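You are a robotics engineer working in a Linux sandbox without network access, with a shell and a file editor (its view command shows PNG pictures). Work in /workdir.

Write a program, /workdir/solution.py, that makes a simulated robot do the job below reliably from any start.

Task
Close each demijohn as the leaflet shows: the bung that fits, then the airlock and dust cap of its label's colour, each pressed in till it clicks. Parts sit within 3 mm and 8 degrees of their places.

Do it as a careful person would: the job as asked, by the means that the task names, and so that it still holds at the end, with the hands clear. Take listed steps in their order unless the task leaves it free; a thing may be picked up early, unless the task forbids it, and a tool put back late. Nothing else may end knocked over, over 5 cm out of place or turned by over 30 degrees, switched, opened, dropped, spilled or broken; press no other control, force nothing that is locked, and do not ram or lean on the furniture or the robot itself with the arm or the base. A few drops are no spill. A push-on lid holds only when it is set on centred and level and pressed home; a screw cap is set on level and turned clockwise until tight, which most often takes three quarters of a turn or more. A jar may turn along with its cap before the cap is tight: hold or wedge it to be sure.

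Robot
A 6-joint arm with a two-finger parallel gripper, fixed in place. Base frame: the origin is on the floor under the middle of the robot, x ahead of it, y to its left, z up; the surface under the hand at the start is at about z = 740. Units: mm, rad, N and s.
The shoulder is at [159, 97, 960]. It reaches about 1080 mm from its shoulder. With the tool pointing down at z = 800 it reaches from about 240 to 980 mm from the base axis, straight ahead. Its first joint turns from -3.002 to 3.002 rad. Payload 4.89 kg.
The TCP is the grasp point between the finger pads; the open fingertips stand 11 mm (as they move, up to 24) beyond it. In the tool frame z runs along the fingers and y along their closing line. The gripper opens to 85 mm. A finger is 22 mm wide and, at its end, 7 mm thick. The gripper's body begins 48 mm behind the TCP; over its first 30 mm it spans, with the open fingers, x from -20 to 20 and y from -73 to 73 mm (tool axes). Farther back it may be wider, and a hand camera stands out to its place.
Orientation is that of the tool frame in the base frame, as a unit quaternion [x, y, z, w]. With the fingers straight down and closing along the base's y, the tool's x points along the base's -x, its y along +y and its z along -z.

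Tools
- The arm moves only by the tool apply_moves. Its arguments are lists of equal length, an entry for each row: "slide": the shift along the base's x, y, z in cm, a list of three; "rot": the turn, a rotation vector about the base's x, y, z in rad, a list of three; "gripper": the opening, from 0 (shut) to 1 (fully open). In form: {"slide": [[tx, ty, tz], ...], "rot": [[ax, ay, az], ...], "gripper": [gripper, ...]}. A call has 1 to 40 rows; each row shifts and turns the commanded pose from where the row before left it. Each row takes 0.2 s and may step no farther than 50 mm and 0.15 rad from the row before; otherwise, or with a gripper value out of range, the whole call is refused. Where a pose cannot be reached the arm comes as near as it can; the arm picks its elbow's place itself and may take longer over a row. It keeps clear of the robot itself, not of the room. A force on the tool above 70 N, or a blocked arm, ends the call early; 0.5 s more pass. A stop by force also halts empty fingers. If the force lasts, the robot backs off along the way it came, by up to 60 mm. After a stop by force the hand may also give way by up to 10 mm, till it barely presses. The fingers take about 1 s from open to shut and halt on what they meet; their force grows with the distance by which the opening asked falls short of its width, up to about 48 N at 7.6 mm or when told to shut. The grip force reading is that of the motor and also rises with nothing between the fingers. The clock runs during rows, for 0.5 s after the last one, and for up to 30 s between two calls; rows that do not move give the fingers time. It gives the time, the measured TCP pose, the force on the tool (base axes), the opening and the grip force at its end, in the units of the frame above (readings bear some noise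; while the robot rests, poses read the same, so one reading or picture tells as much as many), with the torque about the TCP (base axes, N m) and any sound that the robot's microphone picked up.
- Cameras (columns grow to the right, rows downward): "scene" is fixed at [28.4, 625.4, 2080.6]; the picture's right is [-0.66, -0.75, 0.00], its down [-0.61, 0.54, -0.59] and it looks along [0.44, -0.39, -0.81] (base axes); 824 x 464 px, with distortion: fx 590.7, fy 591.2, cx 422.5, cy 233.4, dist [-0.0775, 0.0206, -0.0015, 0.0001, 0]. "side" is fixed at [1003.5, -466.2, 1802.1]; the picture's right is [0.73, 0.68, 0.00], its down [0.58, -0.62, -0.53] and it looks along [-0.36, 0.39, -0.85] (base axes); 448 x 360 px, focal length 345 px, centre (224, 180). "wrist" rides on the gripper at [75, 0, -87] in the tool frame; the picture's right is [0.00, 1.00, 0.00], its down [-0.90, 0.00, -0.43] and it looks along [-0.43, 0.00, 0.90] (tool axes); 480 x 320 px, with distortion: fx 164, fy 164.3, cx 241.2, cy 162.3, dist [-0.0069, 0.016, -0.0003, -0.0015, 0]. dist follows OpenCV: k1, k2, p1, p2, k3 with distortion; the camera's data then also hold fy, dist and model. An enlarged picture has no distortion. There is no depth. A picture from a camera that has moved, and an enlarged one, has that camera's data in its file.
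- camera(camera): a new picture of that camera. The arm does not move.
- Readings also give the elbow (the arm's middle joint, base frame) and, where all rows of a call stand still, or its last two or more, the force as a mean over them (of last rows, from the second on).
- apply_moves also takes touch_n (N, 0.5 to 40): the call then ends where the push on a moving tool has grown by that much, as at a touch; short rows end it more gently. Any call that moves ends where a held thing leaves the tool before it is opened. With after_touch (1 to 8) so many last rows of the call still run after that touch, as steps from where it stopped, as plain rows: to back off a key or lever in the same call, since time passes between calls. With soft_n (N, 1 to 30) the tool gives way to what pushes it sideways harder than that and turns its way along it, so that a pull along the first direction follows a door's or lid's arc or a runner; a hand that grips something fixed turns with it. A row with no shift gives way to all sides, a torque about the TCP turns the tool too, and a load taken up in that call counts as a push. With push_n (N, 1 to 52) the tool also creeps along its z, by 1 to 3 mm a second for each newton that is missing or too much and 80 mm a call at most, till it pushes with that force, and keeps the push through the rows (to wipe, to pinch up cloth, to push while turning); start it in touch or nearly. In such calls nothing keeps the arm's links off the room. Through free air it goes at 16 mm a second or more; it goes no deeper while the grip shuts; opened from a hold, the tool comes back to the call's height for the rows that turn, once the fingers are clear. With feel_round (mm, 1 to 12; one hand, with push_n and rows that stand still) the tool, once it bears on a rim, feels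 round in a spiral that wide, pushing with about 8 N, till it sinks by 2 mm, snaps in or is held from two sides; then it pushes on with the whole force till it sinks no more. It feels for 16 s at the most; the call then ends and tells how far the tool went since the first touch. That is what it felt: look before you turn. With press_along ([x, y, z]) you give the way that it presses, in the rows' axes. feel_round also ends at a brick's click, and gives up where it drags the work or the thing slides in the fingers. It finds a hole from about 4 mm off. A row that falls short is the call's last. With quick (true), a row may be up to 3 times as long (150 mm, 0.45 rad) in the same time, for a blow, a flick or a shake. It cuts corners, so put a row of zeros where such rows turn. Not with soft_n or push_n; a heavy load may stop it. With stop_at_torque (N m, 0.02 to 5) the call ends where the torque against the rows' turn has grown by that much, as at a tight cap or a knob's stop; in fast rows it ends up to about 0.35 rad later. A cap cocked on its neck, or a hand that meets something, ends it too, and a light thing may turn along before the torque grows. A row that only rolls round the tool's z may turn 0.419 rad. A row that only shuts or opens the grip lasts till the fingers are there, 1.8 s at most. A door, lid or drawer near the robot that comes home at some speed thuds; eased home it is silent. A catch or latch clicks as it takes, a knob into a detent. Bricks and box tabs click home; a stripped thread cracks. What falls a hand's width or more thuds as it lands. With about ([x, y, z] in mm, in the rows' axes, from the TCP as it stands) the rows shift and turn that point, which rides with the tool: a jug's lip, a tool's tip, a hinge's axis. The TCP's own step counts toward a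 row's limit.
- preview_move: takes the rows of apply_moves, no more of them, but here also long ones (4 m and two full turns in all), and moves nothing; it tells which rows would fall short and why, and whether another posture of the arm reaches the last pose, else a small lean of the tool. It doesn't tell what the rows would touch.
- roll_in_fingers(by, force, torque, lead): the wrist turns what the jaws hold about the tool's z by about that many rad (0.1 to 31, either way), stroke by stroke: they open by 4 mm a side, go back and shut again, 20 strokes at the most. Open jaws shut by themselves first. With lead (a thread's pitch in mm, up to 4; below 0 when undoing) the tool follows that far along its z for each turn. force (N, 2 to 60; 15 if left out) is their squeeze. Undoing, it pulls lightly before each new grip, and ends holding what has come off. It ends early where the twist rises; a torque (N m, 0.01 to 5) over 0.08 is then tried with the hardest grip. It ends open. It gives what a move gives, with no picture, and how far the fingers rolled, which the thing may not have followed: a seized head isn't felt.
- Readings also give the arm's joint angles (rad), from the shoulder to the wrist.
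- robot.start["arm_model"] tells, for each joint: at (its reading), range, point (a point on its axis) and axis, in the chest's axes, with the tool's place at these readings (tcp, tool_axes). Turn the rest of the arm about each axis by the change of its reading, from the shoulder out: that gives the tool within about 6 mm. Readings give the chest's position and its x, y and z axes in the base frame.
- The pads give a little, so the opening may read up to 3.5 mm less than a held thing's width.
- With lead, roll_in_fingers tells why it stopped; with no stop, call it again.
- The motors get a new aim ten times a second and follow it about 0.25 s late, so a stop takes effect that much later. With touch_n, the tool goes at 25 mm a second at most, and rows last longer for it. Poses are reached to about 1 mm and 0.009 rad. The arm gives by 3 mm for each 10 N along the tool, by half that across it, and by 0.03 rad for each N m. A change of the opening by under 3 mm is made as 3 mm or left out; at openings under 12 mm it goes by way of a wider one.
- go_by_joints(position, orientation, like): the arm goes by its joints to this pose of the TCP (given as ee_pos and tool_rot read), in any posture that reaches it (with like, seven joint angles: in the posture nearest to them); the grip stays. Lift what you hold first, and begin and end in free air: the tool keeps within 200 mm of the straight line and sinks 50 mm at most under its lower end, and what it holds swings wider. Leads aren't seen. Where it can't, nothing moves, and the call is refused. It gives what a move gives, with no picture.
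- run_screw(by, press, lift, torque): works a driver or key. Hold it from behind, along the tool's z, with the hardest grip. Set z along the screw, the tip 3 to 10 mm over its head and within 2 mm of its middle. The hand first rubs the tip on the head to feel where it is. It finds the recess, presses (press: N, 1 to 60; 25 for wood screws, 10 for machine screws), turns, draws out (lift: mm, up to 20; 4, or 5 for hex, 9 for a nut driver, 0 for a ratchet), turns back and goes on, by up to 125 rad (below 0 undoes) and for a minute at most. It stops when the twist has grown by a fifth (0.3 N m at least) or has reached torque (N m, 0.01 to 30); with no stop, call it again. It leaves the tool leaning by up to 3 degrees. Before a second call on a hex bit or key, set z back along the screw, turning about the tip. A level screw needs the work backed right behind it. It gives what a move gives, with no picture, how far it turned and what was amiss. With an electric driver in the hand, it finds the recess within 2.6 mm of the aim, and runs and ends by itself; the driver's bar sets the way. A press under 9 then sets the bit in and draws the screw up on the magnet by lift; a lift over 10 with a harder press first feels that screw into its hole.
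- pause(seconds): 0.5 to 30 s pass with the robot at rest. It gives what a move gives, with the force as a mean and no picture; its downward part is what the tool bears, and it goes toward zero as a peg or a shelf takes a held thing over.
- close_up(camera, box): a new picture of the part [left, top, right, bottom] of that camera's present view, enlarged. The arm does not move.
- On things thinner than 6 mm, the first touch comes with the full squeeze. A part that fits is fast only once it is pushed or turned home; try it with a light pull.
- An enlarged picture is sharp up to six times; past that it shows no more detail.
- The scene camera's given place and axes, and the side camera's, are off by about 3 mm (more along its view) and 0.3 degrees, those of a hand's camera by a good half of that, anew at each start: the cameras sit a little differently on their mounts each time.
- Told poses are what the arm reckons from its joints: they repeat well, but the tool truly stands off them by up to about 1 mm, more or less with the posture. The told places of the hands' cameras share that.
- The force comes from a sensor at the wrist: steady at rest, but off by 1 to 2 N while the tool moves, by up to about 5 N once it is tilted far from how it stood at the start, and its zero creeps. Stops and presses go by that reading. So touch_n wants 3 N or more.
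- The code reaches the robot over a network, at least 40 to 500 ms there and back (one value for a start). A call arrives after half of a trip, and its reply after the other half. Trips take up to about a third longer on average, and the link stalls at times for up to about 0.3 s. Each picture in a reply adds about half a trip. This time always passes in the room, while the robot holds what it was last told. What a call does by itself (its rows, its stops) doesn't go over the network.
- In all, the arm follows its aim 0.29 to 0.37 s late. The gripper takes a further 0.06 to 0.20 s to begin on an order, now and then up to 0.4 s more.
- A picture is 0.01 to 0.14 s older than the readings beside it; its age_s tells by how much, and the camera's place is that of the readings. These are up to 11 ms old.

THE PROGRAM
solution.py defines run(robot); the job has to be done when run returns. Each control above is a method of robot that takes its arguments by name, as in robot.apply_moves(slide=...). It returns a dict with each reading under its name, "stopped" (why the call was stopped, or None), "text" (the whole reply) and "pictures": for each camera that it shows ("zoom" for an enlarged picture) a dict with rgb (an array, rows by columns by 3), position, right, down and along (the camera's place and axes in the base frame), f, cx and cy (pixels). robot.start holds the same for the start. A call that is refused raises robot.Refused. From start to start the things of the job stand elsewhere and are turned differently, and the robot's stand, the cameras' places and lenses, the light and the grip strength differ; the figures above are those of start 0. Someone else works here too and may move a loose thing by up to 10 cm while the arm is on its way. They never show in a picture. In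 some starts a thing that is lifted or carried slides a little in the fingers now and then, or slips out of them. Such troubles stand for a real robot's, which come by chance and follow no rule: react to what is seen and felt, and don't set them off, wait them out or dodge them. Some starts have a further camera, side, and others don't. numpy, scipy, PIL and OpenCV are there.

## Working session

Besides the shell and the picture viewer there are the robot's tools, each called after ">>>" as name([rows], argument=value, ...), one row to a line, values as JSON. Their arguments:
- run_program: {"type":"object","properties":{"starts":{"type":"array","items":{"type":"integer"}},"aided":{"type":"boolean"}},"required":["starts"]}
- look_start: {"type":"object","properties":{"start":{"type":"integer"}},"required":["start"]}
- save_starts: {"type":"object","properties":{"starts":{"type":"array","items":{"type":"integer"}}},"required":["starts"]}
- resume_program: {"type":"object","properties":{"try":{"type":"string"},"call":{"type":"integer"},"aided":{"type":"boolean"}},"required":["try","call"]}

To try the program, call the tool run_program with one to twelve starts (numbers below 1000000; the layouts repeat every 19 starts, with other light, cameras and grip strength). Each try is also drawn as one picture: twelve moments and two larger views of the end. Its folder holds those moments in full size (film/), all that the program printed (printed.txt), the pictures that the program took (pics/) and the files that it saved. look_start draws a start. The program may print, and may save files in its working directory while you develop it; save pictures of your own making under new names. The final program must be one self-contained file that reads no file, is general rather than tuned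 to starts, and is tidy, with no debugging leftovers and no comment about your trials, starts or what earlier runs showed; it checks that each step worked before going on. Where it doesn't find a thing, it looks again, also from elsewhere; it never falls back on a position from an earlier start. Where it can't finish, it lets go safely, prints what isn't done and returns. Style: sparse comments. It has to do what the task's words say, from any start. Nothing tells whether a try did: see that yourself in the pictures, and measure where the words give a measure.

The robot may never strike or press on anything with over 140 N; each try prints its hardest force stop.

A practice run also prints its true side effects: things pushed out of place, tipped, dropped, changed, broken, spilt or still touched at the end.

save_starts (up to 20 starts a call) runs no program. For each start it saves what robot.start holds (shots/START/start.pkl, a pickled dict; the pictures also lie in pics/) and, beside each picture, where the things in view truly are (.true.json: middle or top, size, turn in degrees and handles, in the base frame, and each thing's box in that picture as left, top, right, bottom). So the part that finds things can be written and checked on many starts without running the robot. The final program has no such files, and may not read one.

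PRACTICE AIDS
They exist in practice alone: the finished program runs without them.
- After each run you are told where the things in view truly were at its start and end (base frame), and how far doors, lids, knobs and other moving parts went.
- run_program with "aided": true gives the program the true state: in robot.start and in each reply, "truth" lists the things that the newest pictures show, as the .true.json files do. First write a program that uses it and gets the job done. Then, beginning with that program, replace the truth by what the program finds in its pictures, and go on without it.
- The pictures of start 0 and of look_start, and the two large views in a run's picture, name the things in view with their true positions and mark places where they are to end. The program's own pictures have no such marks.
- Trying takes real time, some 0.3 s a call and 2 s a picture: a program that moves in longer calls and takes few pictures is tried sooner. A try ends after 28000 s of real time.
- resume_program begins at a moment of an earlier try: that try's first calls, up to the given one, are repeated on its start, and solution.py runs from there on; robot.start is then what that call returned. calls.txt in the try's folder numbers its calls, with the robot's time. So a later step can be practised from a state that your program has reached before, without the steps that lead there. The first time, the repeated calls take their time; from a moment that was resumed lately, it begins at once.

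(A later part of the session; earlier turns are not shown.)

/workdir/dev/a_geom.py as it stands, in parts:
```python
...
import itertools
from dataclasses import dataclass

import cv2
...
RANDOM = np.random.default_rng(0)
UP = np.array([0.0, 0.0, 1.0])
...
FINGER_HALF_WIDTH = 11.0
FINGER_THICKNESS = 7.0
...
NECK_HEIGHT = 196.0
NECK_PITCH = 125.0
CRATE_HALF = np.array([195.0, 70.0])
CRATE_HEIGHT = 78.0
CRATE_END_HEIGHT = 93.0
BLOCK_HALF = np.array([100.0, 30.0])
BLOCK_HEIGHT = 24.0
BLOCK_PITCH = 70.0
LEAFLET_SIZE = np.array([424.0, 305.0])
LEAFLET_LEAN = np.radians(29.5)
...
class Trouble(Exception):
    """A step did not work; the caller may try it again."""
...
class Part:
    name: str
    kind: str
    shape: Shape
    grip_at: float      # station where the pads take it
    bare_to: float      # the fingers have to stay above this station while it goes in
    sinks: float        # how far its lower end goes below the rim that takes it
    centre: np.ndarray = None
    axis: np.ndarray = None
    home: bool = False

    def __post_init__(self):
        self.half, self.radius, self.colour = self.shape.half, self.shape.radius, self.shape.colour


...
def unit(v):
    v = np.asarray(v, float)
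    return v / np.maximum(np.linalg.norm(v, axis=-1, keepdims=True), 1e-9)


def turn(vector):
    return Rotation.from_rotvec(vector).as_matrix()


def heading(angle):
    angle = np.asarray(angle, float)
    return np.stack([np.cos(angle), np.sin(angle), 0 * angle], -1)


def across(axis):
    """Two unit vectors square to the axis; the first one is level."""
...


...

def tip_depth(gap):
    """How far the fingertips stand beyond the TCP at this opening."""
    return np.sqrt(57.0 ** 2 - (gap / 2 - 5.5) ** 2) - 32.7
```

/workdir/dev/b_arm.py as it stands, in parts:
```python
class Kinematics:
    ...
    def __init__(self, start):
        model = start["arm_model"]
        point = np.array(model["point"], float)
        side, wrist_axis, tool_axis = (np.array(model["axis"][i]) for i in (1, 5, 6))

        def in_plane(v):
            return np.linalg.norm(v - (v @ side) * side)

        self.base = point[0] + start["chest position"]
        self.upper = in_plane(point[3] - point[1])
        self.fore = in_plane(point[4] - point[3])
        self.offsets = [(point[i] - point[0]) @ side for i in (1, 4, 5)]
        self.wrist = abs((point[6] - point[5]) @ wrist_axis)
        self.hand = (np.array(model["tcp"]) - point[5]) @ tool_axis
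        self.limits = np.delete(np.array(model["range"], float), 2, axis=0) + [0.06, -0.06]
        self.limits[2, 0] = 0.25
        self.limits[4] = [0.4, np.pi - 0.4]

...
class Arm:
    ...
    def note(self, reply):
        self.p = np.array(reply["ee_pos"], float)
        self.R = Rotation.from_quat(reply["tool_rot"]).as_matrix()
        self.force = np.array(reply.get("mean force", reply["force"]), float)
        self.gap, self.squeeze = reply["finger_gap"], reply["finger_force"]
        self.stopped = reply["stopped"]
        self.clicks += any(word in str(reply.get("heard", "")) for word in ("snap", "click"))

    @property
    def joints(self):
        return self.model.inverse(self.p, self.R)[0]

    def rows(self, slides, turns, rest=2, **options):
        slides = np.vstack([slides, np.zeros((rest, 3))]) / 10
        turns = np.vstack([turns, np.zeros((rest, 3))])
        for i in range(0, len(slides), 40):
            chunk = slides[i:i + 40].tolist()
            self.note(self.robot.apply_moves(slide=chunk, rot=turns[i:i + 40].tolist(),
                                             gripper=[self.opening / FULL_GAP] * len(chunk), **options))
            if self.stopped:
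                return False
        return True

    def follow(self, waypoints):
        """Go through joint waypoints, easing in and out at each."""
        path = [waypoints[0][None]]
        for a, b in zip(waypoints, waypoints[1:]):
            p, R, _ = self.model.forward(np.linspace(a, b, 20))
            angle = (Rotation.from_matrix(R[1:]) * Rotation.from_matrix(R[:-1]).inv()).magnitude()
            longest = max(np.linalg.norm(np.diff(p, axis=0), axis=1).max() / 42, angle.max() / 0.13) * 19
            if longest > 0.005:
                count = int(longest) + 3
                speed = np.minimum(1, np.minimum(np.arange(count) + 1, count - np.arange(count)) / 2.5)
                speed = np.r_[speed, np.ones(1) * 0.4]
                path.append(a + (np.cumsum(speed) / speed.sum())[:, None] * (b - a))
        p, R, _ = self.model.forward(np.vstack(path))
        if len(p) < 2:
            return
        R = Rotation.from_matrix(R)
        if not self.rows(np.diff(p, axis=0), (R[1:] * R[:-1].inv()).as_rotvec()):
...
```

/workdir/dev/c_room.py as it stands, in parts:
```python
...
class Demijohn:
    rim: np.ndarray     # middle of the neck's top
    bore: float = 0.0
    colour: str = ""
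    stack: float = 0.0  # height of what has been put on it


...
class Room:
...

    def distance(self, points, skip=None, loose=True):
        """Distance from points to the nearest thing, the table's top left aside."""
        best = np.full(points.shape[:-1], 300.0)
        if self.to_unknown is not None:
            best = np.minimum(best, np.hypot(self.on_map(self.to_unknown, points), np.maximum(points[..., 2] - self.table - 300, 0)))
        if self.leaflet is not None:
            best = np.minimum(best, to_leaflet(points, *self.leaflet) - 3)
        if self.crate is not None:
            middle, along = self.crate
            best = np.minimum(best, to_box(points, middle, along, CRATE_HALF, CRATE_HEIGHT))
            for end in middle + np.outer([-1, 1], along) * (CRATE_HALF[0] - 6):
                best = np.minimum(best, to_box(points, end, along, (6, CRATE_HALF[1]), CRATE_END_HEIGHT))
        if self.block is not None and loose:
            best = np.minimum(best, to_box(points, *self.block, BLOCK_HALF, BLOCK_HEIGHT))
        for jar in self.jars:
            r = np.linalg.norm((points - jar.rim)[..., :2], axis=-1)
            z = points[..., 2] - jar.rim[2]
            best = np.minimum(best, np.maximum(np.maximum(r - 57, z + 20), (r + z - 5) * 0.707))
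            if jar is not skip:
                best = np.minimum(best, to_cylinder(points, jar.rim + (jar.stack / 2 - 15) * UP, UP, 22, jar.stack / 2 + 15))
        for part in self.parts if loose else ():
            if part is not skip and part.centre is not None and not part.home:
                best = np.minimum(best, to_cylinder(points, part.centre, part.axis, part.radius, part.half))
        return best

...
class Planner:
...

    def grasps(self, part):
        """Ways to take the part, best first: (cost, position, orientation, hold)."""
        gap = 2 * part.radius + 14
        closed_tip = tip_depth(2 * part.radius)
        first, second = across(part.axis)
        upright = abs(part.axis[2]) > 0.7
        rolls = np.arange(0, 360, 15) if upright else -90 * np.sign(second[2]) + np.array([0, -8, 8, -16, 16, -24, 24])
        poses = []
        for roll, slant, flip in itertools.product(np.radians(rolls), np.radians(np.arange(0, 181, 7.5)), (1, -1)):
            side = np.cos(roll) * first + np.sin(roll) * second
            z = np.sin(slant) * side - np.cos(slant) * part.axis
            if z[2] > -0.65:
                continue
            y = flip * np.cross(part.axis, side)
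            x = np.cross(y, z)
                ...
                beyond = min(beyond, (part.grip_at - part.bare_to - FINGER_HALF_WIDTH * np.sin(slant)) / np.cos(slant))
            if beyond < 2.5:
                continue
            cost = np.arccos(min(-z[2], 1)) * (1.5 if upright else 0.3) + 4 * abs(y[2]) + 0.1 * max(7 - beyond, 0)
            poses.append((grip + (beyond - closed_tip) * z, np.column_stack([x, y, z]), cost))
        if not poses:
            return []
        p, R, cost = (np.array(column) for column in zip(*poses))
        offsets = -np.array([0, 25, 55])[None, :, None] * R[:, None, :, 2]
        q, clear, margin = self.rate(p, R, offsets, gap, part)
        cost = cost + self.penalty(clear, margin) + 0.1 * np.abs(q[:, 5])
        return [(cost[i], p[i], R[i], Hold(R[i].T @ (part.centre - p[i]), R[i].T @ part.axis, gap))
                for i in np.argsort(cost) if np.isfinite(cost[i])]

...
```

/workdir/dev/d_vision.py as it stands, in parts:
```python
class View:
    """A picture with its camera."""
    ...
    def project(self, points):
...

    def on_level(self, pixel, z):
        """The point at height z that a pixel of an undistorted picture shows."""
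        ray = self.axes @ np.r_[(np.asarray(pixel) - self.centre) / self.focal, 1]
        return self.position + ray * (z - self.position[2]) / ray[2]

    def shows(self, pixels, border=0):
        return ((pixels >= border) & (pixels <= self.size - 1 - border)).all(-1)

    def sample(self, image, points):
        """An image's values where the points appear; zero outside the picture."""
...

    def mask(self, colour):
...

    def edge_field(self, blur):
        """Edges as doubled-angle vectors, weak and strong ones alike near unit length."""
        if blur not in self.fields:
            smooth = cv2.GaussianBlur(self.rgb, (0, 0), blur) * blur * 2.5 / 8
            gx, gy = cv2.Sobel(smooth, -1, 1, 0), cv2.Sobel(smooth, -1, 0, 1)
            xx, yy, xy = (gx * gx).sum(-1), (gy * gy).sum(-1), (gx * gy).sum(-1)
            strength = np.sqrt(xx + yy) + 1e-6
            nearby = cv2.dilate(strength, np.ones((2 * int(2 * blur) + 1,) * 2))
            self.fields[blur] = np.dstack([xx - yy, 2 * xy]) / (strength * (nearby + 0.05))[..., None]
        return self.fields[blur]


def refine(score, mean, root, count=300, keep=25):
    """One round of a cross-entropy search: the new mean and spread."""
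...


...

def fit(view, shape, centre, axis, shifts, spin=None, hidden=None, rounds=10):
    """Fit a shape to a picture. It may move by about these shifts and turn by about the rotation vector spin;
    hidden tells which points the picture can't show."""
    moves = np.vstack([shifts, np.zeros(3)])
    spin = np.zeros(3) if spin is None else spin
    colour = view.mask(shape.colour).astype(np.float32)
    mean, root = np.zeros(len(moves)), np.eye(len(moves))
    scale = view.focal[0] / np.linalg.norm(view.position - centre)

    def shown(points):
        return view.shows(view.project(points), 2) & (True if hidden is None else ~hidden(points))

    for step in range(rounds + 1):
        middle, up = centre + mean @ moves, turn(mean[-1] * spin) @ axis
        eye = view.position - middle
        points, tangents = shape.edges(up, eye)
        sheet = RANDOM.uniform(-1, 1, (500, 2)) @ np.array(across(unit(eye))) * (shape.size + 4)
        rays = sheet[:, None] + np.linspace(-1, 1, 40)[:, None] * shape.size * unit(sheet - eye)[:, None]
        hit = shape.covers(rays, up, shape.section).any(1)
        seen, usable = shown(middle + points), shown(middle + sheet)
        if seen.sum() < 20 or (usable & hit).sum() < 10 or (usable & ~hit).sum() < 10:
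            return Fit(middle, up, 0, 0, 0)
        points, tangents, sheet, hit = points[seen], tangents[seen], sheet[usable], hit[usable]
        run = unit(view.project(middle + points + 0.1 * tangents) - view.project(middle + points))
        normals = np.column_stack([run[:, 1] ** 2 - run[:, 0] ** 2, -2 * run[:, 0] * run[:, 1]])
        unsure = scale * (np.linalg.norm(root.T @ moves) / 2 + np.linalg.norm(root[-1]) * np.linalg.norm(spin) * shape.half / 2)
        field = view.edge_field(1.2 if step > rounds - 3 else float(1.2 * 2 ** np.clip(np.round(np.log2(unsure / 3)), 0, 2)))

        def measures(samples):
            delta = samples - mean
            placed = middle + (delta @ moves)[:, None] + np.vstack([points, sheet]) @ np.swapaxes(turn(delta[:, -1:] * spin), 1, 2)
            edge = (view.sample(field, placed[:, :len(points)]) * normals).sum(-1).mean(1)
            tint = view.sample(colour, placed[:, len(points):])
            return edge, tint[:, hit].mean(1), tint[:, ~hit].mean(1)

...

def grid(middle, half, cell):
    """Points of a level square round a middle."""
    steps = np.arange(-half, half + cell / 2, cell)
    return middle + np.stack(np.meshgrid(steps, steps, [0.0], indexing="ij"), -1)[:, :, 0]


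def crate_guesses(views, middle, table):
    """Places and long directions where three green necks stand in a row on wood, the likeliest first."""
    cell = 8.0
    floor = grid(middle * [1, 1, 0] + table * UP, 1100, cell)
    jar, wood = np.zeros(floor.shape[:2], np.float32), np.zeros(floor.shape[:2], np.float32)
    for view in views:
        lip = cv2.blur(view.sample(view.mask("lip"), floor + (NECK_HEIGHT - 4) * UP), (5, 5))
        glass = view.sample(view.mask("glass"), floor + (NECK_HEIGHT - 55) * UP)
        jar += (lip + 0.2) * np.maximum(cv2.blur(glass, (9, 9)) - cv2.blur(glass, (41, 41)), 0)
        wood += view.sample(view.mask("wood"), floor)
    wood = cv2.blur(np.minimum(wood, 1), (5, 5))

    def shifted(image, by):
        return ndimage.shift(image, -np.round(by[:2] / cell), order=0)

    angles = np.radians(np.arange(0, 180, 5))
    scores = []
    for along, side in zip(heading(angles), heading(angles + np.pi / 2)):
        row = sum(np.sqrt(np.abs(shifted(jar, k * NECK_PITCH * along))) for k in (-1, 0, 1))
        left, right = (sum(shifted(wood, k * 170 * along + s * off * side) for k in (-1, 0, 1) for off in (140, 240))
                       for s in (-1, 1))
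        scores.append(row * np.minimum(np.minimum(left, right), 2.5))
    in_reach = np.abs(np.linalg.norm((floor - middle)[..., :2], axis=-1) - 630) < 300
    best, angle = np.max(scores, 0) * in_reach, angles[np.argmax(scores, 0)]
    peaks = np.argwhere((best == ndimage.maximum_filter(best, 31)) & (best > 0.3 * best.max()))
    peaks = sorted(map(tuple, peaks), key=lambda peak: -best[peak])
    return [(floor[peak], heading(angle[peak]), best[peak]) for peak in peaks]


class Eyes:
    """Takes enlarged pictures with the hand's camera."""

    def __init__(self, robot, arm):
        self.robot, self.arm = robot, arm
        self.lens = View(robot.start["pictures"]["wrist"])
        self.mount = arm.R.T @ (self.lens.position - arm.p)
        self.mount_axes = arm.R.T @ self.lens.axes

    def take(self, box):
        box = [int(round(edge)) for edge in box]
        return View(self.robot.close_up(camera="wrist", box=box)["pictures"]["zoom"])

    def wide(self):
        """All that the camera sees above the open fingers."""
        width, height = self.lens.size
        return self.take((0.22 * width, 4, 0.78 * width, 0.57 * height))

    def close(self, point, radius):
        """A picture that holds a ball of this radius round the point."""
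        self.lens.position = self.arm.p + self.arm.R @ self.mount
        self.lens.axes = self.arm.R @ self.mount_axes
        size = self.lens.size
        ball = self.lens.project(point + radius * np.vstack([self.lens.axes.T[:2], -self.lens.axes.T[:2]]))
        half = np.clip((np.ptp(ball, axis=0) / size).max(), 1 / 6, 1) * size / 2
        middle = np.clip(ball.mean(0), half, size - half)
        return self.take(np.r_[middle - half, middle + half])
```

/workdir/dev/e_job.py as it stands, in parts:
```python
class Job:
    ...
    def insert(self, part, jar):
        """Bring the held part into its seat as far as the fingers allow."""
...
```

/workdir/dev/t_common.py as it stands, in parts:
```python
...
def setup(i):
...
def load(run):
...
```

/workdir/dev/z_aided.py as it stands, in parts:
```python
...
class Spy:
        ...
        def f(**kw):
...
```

```bash
cd /workdir/dev; cp e_job.py old_e_job.py; cp z_aided.py old_z_aided.py; python3 - <<'E'
s=open('b_arm.py').read()
s=s.replace('self.limits[2, 0] = 0.25','self.limits[2, 0] = 0.18')
open('b_arm.py','w').write(s)

s=open('c_room.py').read()
a=s.index('        rolls = np.arange(0, 360, 15)'); b=s.index('        offsets = -np.array([0, 25, 55])')
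s=s[:a]+'''        rolls = np.arange(0, 360, 10) if upright else -90 * np.sign(second[2]) + np.arange(-30, 31, 6)
        roll, slant, flip = (a.reshape(-1, 1) for a in np.meshgrid(np.radians(rolls), np.radians(np.arange(0, 181, 5)), (1, -1)))
        side = np.cos(roll) * first + np.sin(roll) * second
        z = np.sin(slant) * side - np.cos(slant) * part.axis
        y = flip * np.cross(part.axis, side)
        R = np.stack([np.cross(y, z), y, z], -1)
        R, slant = R[z[:, 2] < -0.65], slant[z[:, 2] < -0.65, 0]
        rise = np.abs(R[:, 2])
        grip = part.centre + (part.grip_at if part.axis[2] > -0.7 else 0) * part.axis
        low = grip[2] - FINGER_HALF_WIDTH * rise[:, 0] - (gap / 2 + FINGER_THICKNESS) * rise[:, 1]
        beyond = np.minimum((low - self.room.table - 2.5) / rise[:, 2], 15)
        beyond = np.minimum(beyond, (part.grip_at - part.bare_to - FINGER_HALF_WIDTH * np.sin(slant)) / np.maximum(np.cos(slant), 0.01))
        cost = np.arccos(np.minimum(rise[:, 2], 1)) * (1.5 if upright else 0.3) + 4 * rise[:, 1] + 0.1 * np.maximum(7 - beyond, 0)
        for failed in shun:
            cost = cost + 3 * np.maximum(np.einsum("nij,ij->n", R, failed) - 2.6, 0) / 0.4
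        p = grip + (beyond - closed_tip)[:, None] * R[:, :, 2]
        p, R, cost = p[beyond > 2.5], R[beyond > 2.5], cost[beyond > 2.5]
'''+s[b:]
s=s.replace('''    def grasps(self, part):
        """Ways to take the part, best first: (cost, position, orientation, hold)."""''','''    def grasps(self, part, shun=()):
        """Ways to take the part, best first: (cost, position, orientation, hold). Shuns orientations that failed."""''')
s=s.replace('''    def distance(self, points''','''    @property
    def back(self):
        """The level direction across the crate that leads away from the robot."""
        back = np.cross(self.crate[1], UP)
        return back * np.sign(back @ self.crate[0])

    def chart(self, views):
        """Map the bare table; what hides it from all views is taken for a tall thing or a wall."""
        floor = grid(self.crate[0], self.HALF, self.CELL)
        seen = np.any([view.shows(view.project(floor)) for view in views], 0)
        wood = np.any([ndimage.binary_opening(view.sample(view.mask("wood"), floor) > 0.5, iterations=2) for view in views], 0)
        self.to_unknown = None
        bare = ndimage.binary_closing(wood | (self.distance(floor, loose=False) < 30), np.ones((7, 7)))
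        regions = ndimage.label(bare)[0]
        bare = regions == regions[len(floor) // 2, len(floor) // 2]
        unknown = seen & ~bare & (ndimage.binary_fill_holes(bare) | ((floor - self.crate[0]) @ self.back > 0))
        self.to_edge = ndimage.distance_transform_edt(bare) * self.CELL
        self.to_unknown = ndimage.distance_transform_edt(~unknown) * self.CELL - 10 if unknown.any() else None

    def hides(self, eye, point):
        """Whether a fixed thing is in the line of sight."""
        return self.distance(np.linspace(point, eye, 120), loose=False).min() < 0

    def distance(self, points''')
open('c_room.py','w').write(s)

s=open('d_vision.py').read()
s=s.replace('def fit(view, shape, centre, axis, shifts, spin=None, hidden=None, rounds=10):','def fit(view, shape, centre, axis, shifts, spins=(), hidden=None, rounds=10):')
s=s.replace('turn by about the rotation vector spin;','turn by about these rotation vectors;')
s=s.replace('''    moves = np.vstack([shifts, np.zeros(3)])
    spin = np.zeros(3) if spin is None else spin
''','''    spins = np.reshape(spins, (-1, 3))
    moves, spins = np.vstack([shifts, 0 * spins]), np.vstack([0 * shifts, spins])
''')
s=s.replace('turn(mean[-1] * spin) @ axis','turn(mean @ spins) @ axis').replace('turn(delta[:, -1:] * spin)','turn(delta @ spins)')
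s=s.replace('(np.linalg.norm(root.T @ moves) / 2 + np.linalg.norm(root[-1]) * np.linalg.norm(spin) * shape.half / 2)','(np.linalg.norm(root.T @ moves) + np.linalg.norm(root.T @ spins) * shape.half) / 2')
s=s.replace('return [(floor[peak], heading(angle[peak]), best[peak]) for peak in peaks]','return [(floor[peak], heading(angle[peak])) for peak in peaks[:3]]')
a=s.index('def grid(middle'); b=s.index('def crate_guesses')
g=s[a:b]; s=s[:a]+s[b:]
t=open('a_geom.py').read().replace('def tip_depth',g+'def tip_depth'); open('a_geom.py','w').write(t)
s=s.replace('''    def edge_field(self''','''    def patches(self, mask, z):
        """The middles at height z of a mask's patches, and their areas in square mm."""
        _, _, stats, middles = cv2.connectedComponentsWithStats(mask.astype(np.uint8))
        for pixels, middle in zip(stats[1:, cv2.CC_STAT_AREA], middles[1:]):
            ray = self.axes @ np.r_[(middle - self.centre) / self.focal, 1]
            if ray[2] < -0.1:
                depth = (z - self.position[2]) / ray[2]
                yield self.position + depth * ray, pixels * depth ** 2 / self.focal.prod() / np.linalg.norm(ray)

    def holes(self, z):
        """Small dark spots in something of the wood's colour, as points at height z."""
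        span = 2 * int(8 * self.focal[0] / (self.position[2] - z)) + 3
        around = cv2.morphologyEx(self.value, cv2.MORPH_CLOSE, np.ones((span, span)))
        ring = 10 * heading(np.arange(12) * np.pi / 6)
        return [spot for spot, area in self.patches(self.value < 0.55 * around, z)
                if 12 < area < 170 and self.sample(self.mask("tan"), spot + ring).mean() > 0.7]

    def edge_field(self''')
a=s.index('    def on_level'); b=s.index('    def shows'); s=s[:a]+s[b:]
s=s.replace('class Eyes:','''def recognise(view, part, spot, table, hidden):
    """The part's best fit to a picture, among the ways that it can rest near a spot."""
    poses = [(-UP, part.half)] + [(axis, part.radius) for axis in heading(np.arange(12) * np.pi / 6)]
    if part.kind != "airlock":
        poses.insert(0, (UP, part.half))
    fits = []
    for axis, height in poses:
        centre = spot + (view.position - spot) * (table + height - spot[2]) / (view.position[2] - spot[2])
        fits.append(fit_resting(view, part, centre, axis, 6, hidden, rounds=6))
        if axis[2] > 0 and fits[0].score > 0.85:
            break
    fits = [fit_resting(view, part, rough.centre, rough.axis, 2, hidden) for rough in sorted(fits, key=lambda f: -f.score)[:3]]
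    return max(fits, key=lambda f: f.score)


def fit_resting(view, part, centre, axis, unsure, hidden, rounds=10):
    spins = []
    if abs(axis[2]) < 0.7:
        spins = [0.03 * unsure * UP] + [0.03 * unsure * across(axis)[0]] * (part.kind == "bung")
    return fit(view, part.shape, centre, axis, np.diag([unsure, unsure, 0.7]), spins, hidden, rounds)


def find_leaflet(views, middle, back):
    """The middle of the leaflet's lower edge and the direction of that edge, or None."""
    papers = [cv2.GaussianBlur(np.clip(2 * view.rgb.min(-1) - view.rgb.max(-1), 0, 1), (0, 0), 0.7) for view in views]
    steps, ones = np.linspace(-0.9, 0.9, 8), np.ones(8)
    border = np.column_stack([np.r_[steps, steps, -ones, ones], np.r_[-ones, ones, steps, steps]])
    outward = np.trunc(border)

    def score(samples, margin):
        along = heading(samples[:, 2:])
        up = np.sin(LEAFLET_LEAN) * np.cross(along, UP) + np.cos(LEAFLET_LEAN) * UP
        foot = middle + np.pad(samples[:, None, :2], ((0, 0), (0, 0), (0, 1)))
        inner, outer = ((border + (0, 1)) * LEAFLET_SIZE / 2 + sign * margin * outward for sign in (-1, 1))
        inner, outer = (foot + on[:, :1] * along + on[:, 1:] * up for on in (inner, outer))
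        return sum((np.clip(view.sample(paper, inner) - view.sample(paper, outer), -0.3, 0.3)
                    * view.shows(view.project(outer))).mean(1) for view, paper in zip(views, papers))

    facing = np.arctan2(back[1], back[0]) + np.pi / 2
    samples = (0, 0, facing) + RANDOM.uniform(-1, 1, (30000, 3)) * (750, 750, 0.8)
    found = []
    for mean in samples[np.argsort(-score(samples, 40))[:8]]:
        root = np.diag([25, 25, 0.12])
        for margin in (30, 25, 20, 15, 10, 8, 6, 5, 5):
            mean, root = refine(lambda tried: score(tried, margin), mean, root)
        found.append((score(mean[None], 6)[0], *mean))
    contrast, x, y, angle = max(found)
    return (middle + (x, y, 0), heading(angle)) if contrast > 0.12 else None


def find_block(views, table):
    """The airlock block, by its row of three holes: its middle and long direction, or None."""
    for view in views:
        holes = view.holes(table + BLOCK_HEIGHT)
        for a, b in itertools.combinations(holes, 2):
            if abs(np.linalg.norm(a - b) - 2 * BLOCK_PITCH) < 8 and any(np.linalg.norm(c - (a + b) / 2) < 5 for c in holes):
                return (a + b) / 2 - BLOCK_HEIGHT * UP, unit(b - a)
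    return None


def read_labels(views, jars):
    """The label colours of the demijohns, in their order."""
    colours = ("red", "yellow", "blue")
    spokes = heading(np.arange(48) * np.pi / 24)
    votes = np.zeros((3, 3))
    for view, (i, jar) in itertools.product(views, enumerate(jars)):
        band = jar.rim - LABEL_BELOW_RIM * UP + BODY_RADIUS * spokes
        facing = (unit(view.position - band) * spokes).sum(1) > 0.25
        votes[i] += [view.sample(view.mask(colour), band) @ facing for colour in colours]
    order = max(itertools.permutations(range(3)), key=lambda order: np.sqrt(votes[range(3), order]).sum())
    if np.sort(votes[range(3), order])[1] < 4:
        raise Trouble("the labels can't be read")
    return [colours[k] for k in order]


class Eyes:''')
s=s.replace('''        self.mount_axes = arm.R.T @ self.lens.axes
''','''        self.mount_axes = arm.R.T @ self.lens.axes
        self.error = np.zeros(3)    # told place of the camera less its true one, in the tool frame
''')
s=s.replace('''        return View(self.robot.close_up(camera="wrist", box=box)["pictures"]["zoom"])
''','''        view = View(self.robot.close_up(camera="wrist", box=box)["pictures"]["zoom"])
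        view.position -= self.arm.R @ self.error
        return view

    def overviews(self):
        """New pictures of the fixed cameras."""
        names = [name for name in self.robot.start["pictures"] if name != "wrist"]
        return [View(self.robot.camera(camera=name)["pictures"][name]) for name in names]

    def behind_hand(self, points):
        """Which points the fingers or the palm hide from the camera."""
        arm, eye = self.arm, self.mount - self.error
        rays = (points - arm.p) @ arm.R - eye
        share = (np.linspace(-1, 1, 7)[:, None] * (FINGER_HALF_WIDTH + 1) - eye[0]) / np.minimum(rays[:, 0], -1e-3)
        x, y, z = np.moveaxis(eye + np.minimum(share, 1)[..., None] * rays, -1, 0)
        finger = (np.abs(y) > arm.gap / 2 - 1.2) & (np.abs(y) < arm.gap / 2 + 40) & (z < tip_depth(arm.gap) + 1.5)
        return ((np.abs(x) < FINGER_HALF_WIDTH + 1.1) & (finger | (z < -44))).any(0)
''')
s=s.replace('self.lens.position = self.arm.p + self.arm.R @ self.mount\n','self.lens.position = self.arm.p + self.arm.R @ (self.mount - self.error)\n')
open('d_vision.py','w').write(s)
s=open('a_geom.py').read()
s=s.replace('NECK_PITCH = 125.0\n','NECK_PITCH = 125.0\nBODY_RADIUS = 55.5\nLABEL_BELOW_RIM = 96.0\n')
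s=s.replace('''    axis: np.ndarray = None
    home''','''    axis: np.ndarray = None
    last_seen: np.ndarray = None
    home''')
open('a_geom.py','w').write(s)
s=open('c_room.py').read()
s=s.replace('''    bore: float = 0.0
    colour: str = ""
    stack: float = 0.0  # height of what has been put on it
''','''    lip: Shape = None
    colour: str = ""
    fitted: list = field(default_factory=list)
    stack: float = 0.0  # height of what has been put on it
''')
open('c_room.py','w').write(s)
s=open('a_geom.py').read().replace('import dataclass\n','import dataclass, field\n'); open('a_geom.py','w').write(s)
s=open('d_vision.py').read().replace('        field = view.edge_field','        edges = view.edge_field').replace('view.sample(field,','view.sample(edges,'); open('d_vision.py','w').write(s)
E
cat > t_v5.py <<'E'
from t_common import *
for i in range(38):
    s=pickle.load(open(f'../shots/{i}/start.pkl','rb')); _,K,room,parts,o,u,v=setup(i%19); out=f'{i:2d}'
    for cams in (('scene',),('scene','side')):
        t=time.time(); Vs=[View(s['pictures'][c]) for c in cams]; r=find_leaflet(Vs,o,v)
        out+=' | None' if r is None else f'  | err {np.linalg.norm(r[0]-room.leaflet[0]):5.0f} ang {np.degrees(np.cross(r[1],room.leaflet[1])[2]):4.1f} t {time.time()-t:.1f}'
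        try: out+=' '+''.join(c[0] for c in read_labels(Vs,room.jars))
        except Trouble: out+=' ???'
    print(out)
E
python3 t_v5.py
```

```text
 0  | err    21 ang  0.8 t 0.7 ryb  | err     3 ang  0.4 t 1.0 ryb
 1  | err     9 ang  0.1 t 0.6 ???  | err     2 ang  0.1 t 1.1 ryb
 2  | err    15 ang -0.0 t 0.6 ???  | err     2 ang  0.1 t 1.0 ryb
 3  | err     8 ang  0.0 t 0.6 ???  | err     6 ang  0.6 t 1.0 ryb
 4  | err     7 ang  0.7 t 0.7 ???  | err     4 ang -0.4 t 1.1 ryb
 5  | err     5 ang  0.1 t 0.6 ???  | err     1 ang -0.1 t 1.1 ryb
 6  | err     5 ang  0.2 t 0.5 ryb  | err     5 ang  0.2 t 1.0 ryb
 7  | err     7 ang -0.7 t 0.5 ???  | err     2 ang -0.5 t 1.0 ryb
 8  | err    12 ang  1.2 t 0.7 ???  | err     5 ang  0.5 t 1.0 ryb
 9  | err     3 ang -0.1 t 0.6 ryb  | err     3 ang  0.3 t 1.1 ryb
10  | err     6 ang -0.3 t 0.6 ryb  | err     2 ang  0.2 t 1.0 ryb
11  | err     5 ang -0.3 t 0.6 ryb  | err     5 ang -0.1 t 0.9 ryb
12  | err     2 ang  1.4 t 0.5 ryb  | err     2 ang  0.0 t 0.9 ryb
13  | err    11 ang  0.2 t 0.5 ryb  | err     8 ang -0.1 t 1.1 ryb
14  | err     3 ang  0.3 t 0.6 ryb  | err     1 ang -0.1 t 1.1 ryb
15  | err    12 ang  0.9 t 0.6 ???  | err     7 ang  0.2 t 1.0 ryb
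16  | err     3 ang  0.2 t 0.7 ???  | err     1 ang -0.1 t 1.0 ryb
17  | err     3 ang  0.2 t 0.6 ryb  | err     3 ang  0.1 t 1.1 ryb
18  | err     4 ang -1.0 t 0.6 ryb  | err    10 ang -0.2 t 1.0 ryb
19  | err     1 ang  0.1 t 0.6 ???  | err     2 ang -0.0 t 0.9 ryb
20  | err     9 ang  0.1 t 0.7 ryb  | err    10 ang  0.1 t 1.0 ryb
21  | err     3 ang -0.1 t 0.6 ryb  | err     2 ang -0.1 t 1.1 ryb
22  | err     6 ang  0.1 t 0.6 ???  | err     2 ang  0.2 t 1.1 ???
23  | err     6 ang -0.2 t 0.6 ???  | err     2 ang  0.3 t 1.0 ryb
24  | err     8 ang  0.6 t 0.7 ???  | err     2 ang -0.1 t 1.0 ryb
25  | err    13 ang  0.7 t 0.6 ???  | err     4 ang  0.1 t 1.1 ryb
26  | err     7 ang  0.3 t 0.6 ???  | err     3 ang  0.2 t 1.0 ryb
27  | err     6 ang -0.2 t 0.6 ???  | err     3 ang -0.5 t 1.0 ryb
28  | err     3 ang  0.3 t 0.7 ryb  | err     1 ang  0.2 t 1.0 ryb
29  | err    10 ang -0.3 t 0.6 ryb  | err     2 ang -0.1 t 1.2 ryb
30  | err     5 ang  0.0 t 0.5 ???  | err     6 ang -0.3 t 1.0 ryb
31  | err     5 ang  0.0 t 0.6 ryb  | err     5 ang  0.4 t 1.0 ryb
32  | err     7 ang -0.4 t 0.6 ryb  | err     5 ang  0.1 t 1.0 ryb
33  | err     5 ang  0.4 t 0.6 ???  | err     4 ang  0.3 t 1.1 ryb
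34  | err     4 ang -0.0 t 0.6 ???  | err     3 ang -0.0 t 1.0 ryb
35  | err     4 ang  0.3 t 0.6 ryb  | err     2 ang -0.1 t 1.0 ryb
36  | err     3 ang  0.2 t 0.6 ???  | err     2 ang -0.1 t 1.0 ryb
37  | err     2 ang -0.3 t 0.6 ryb  | err     6 ang -0.1 t 1.1 ryb
```

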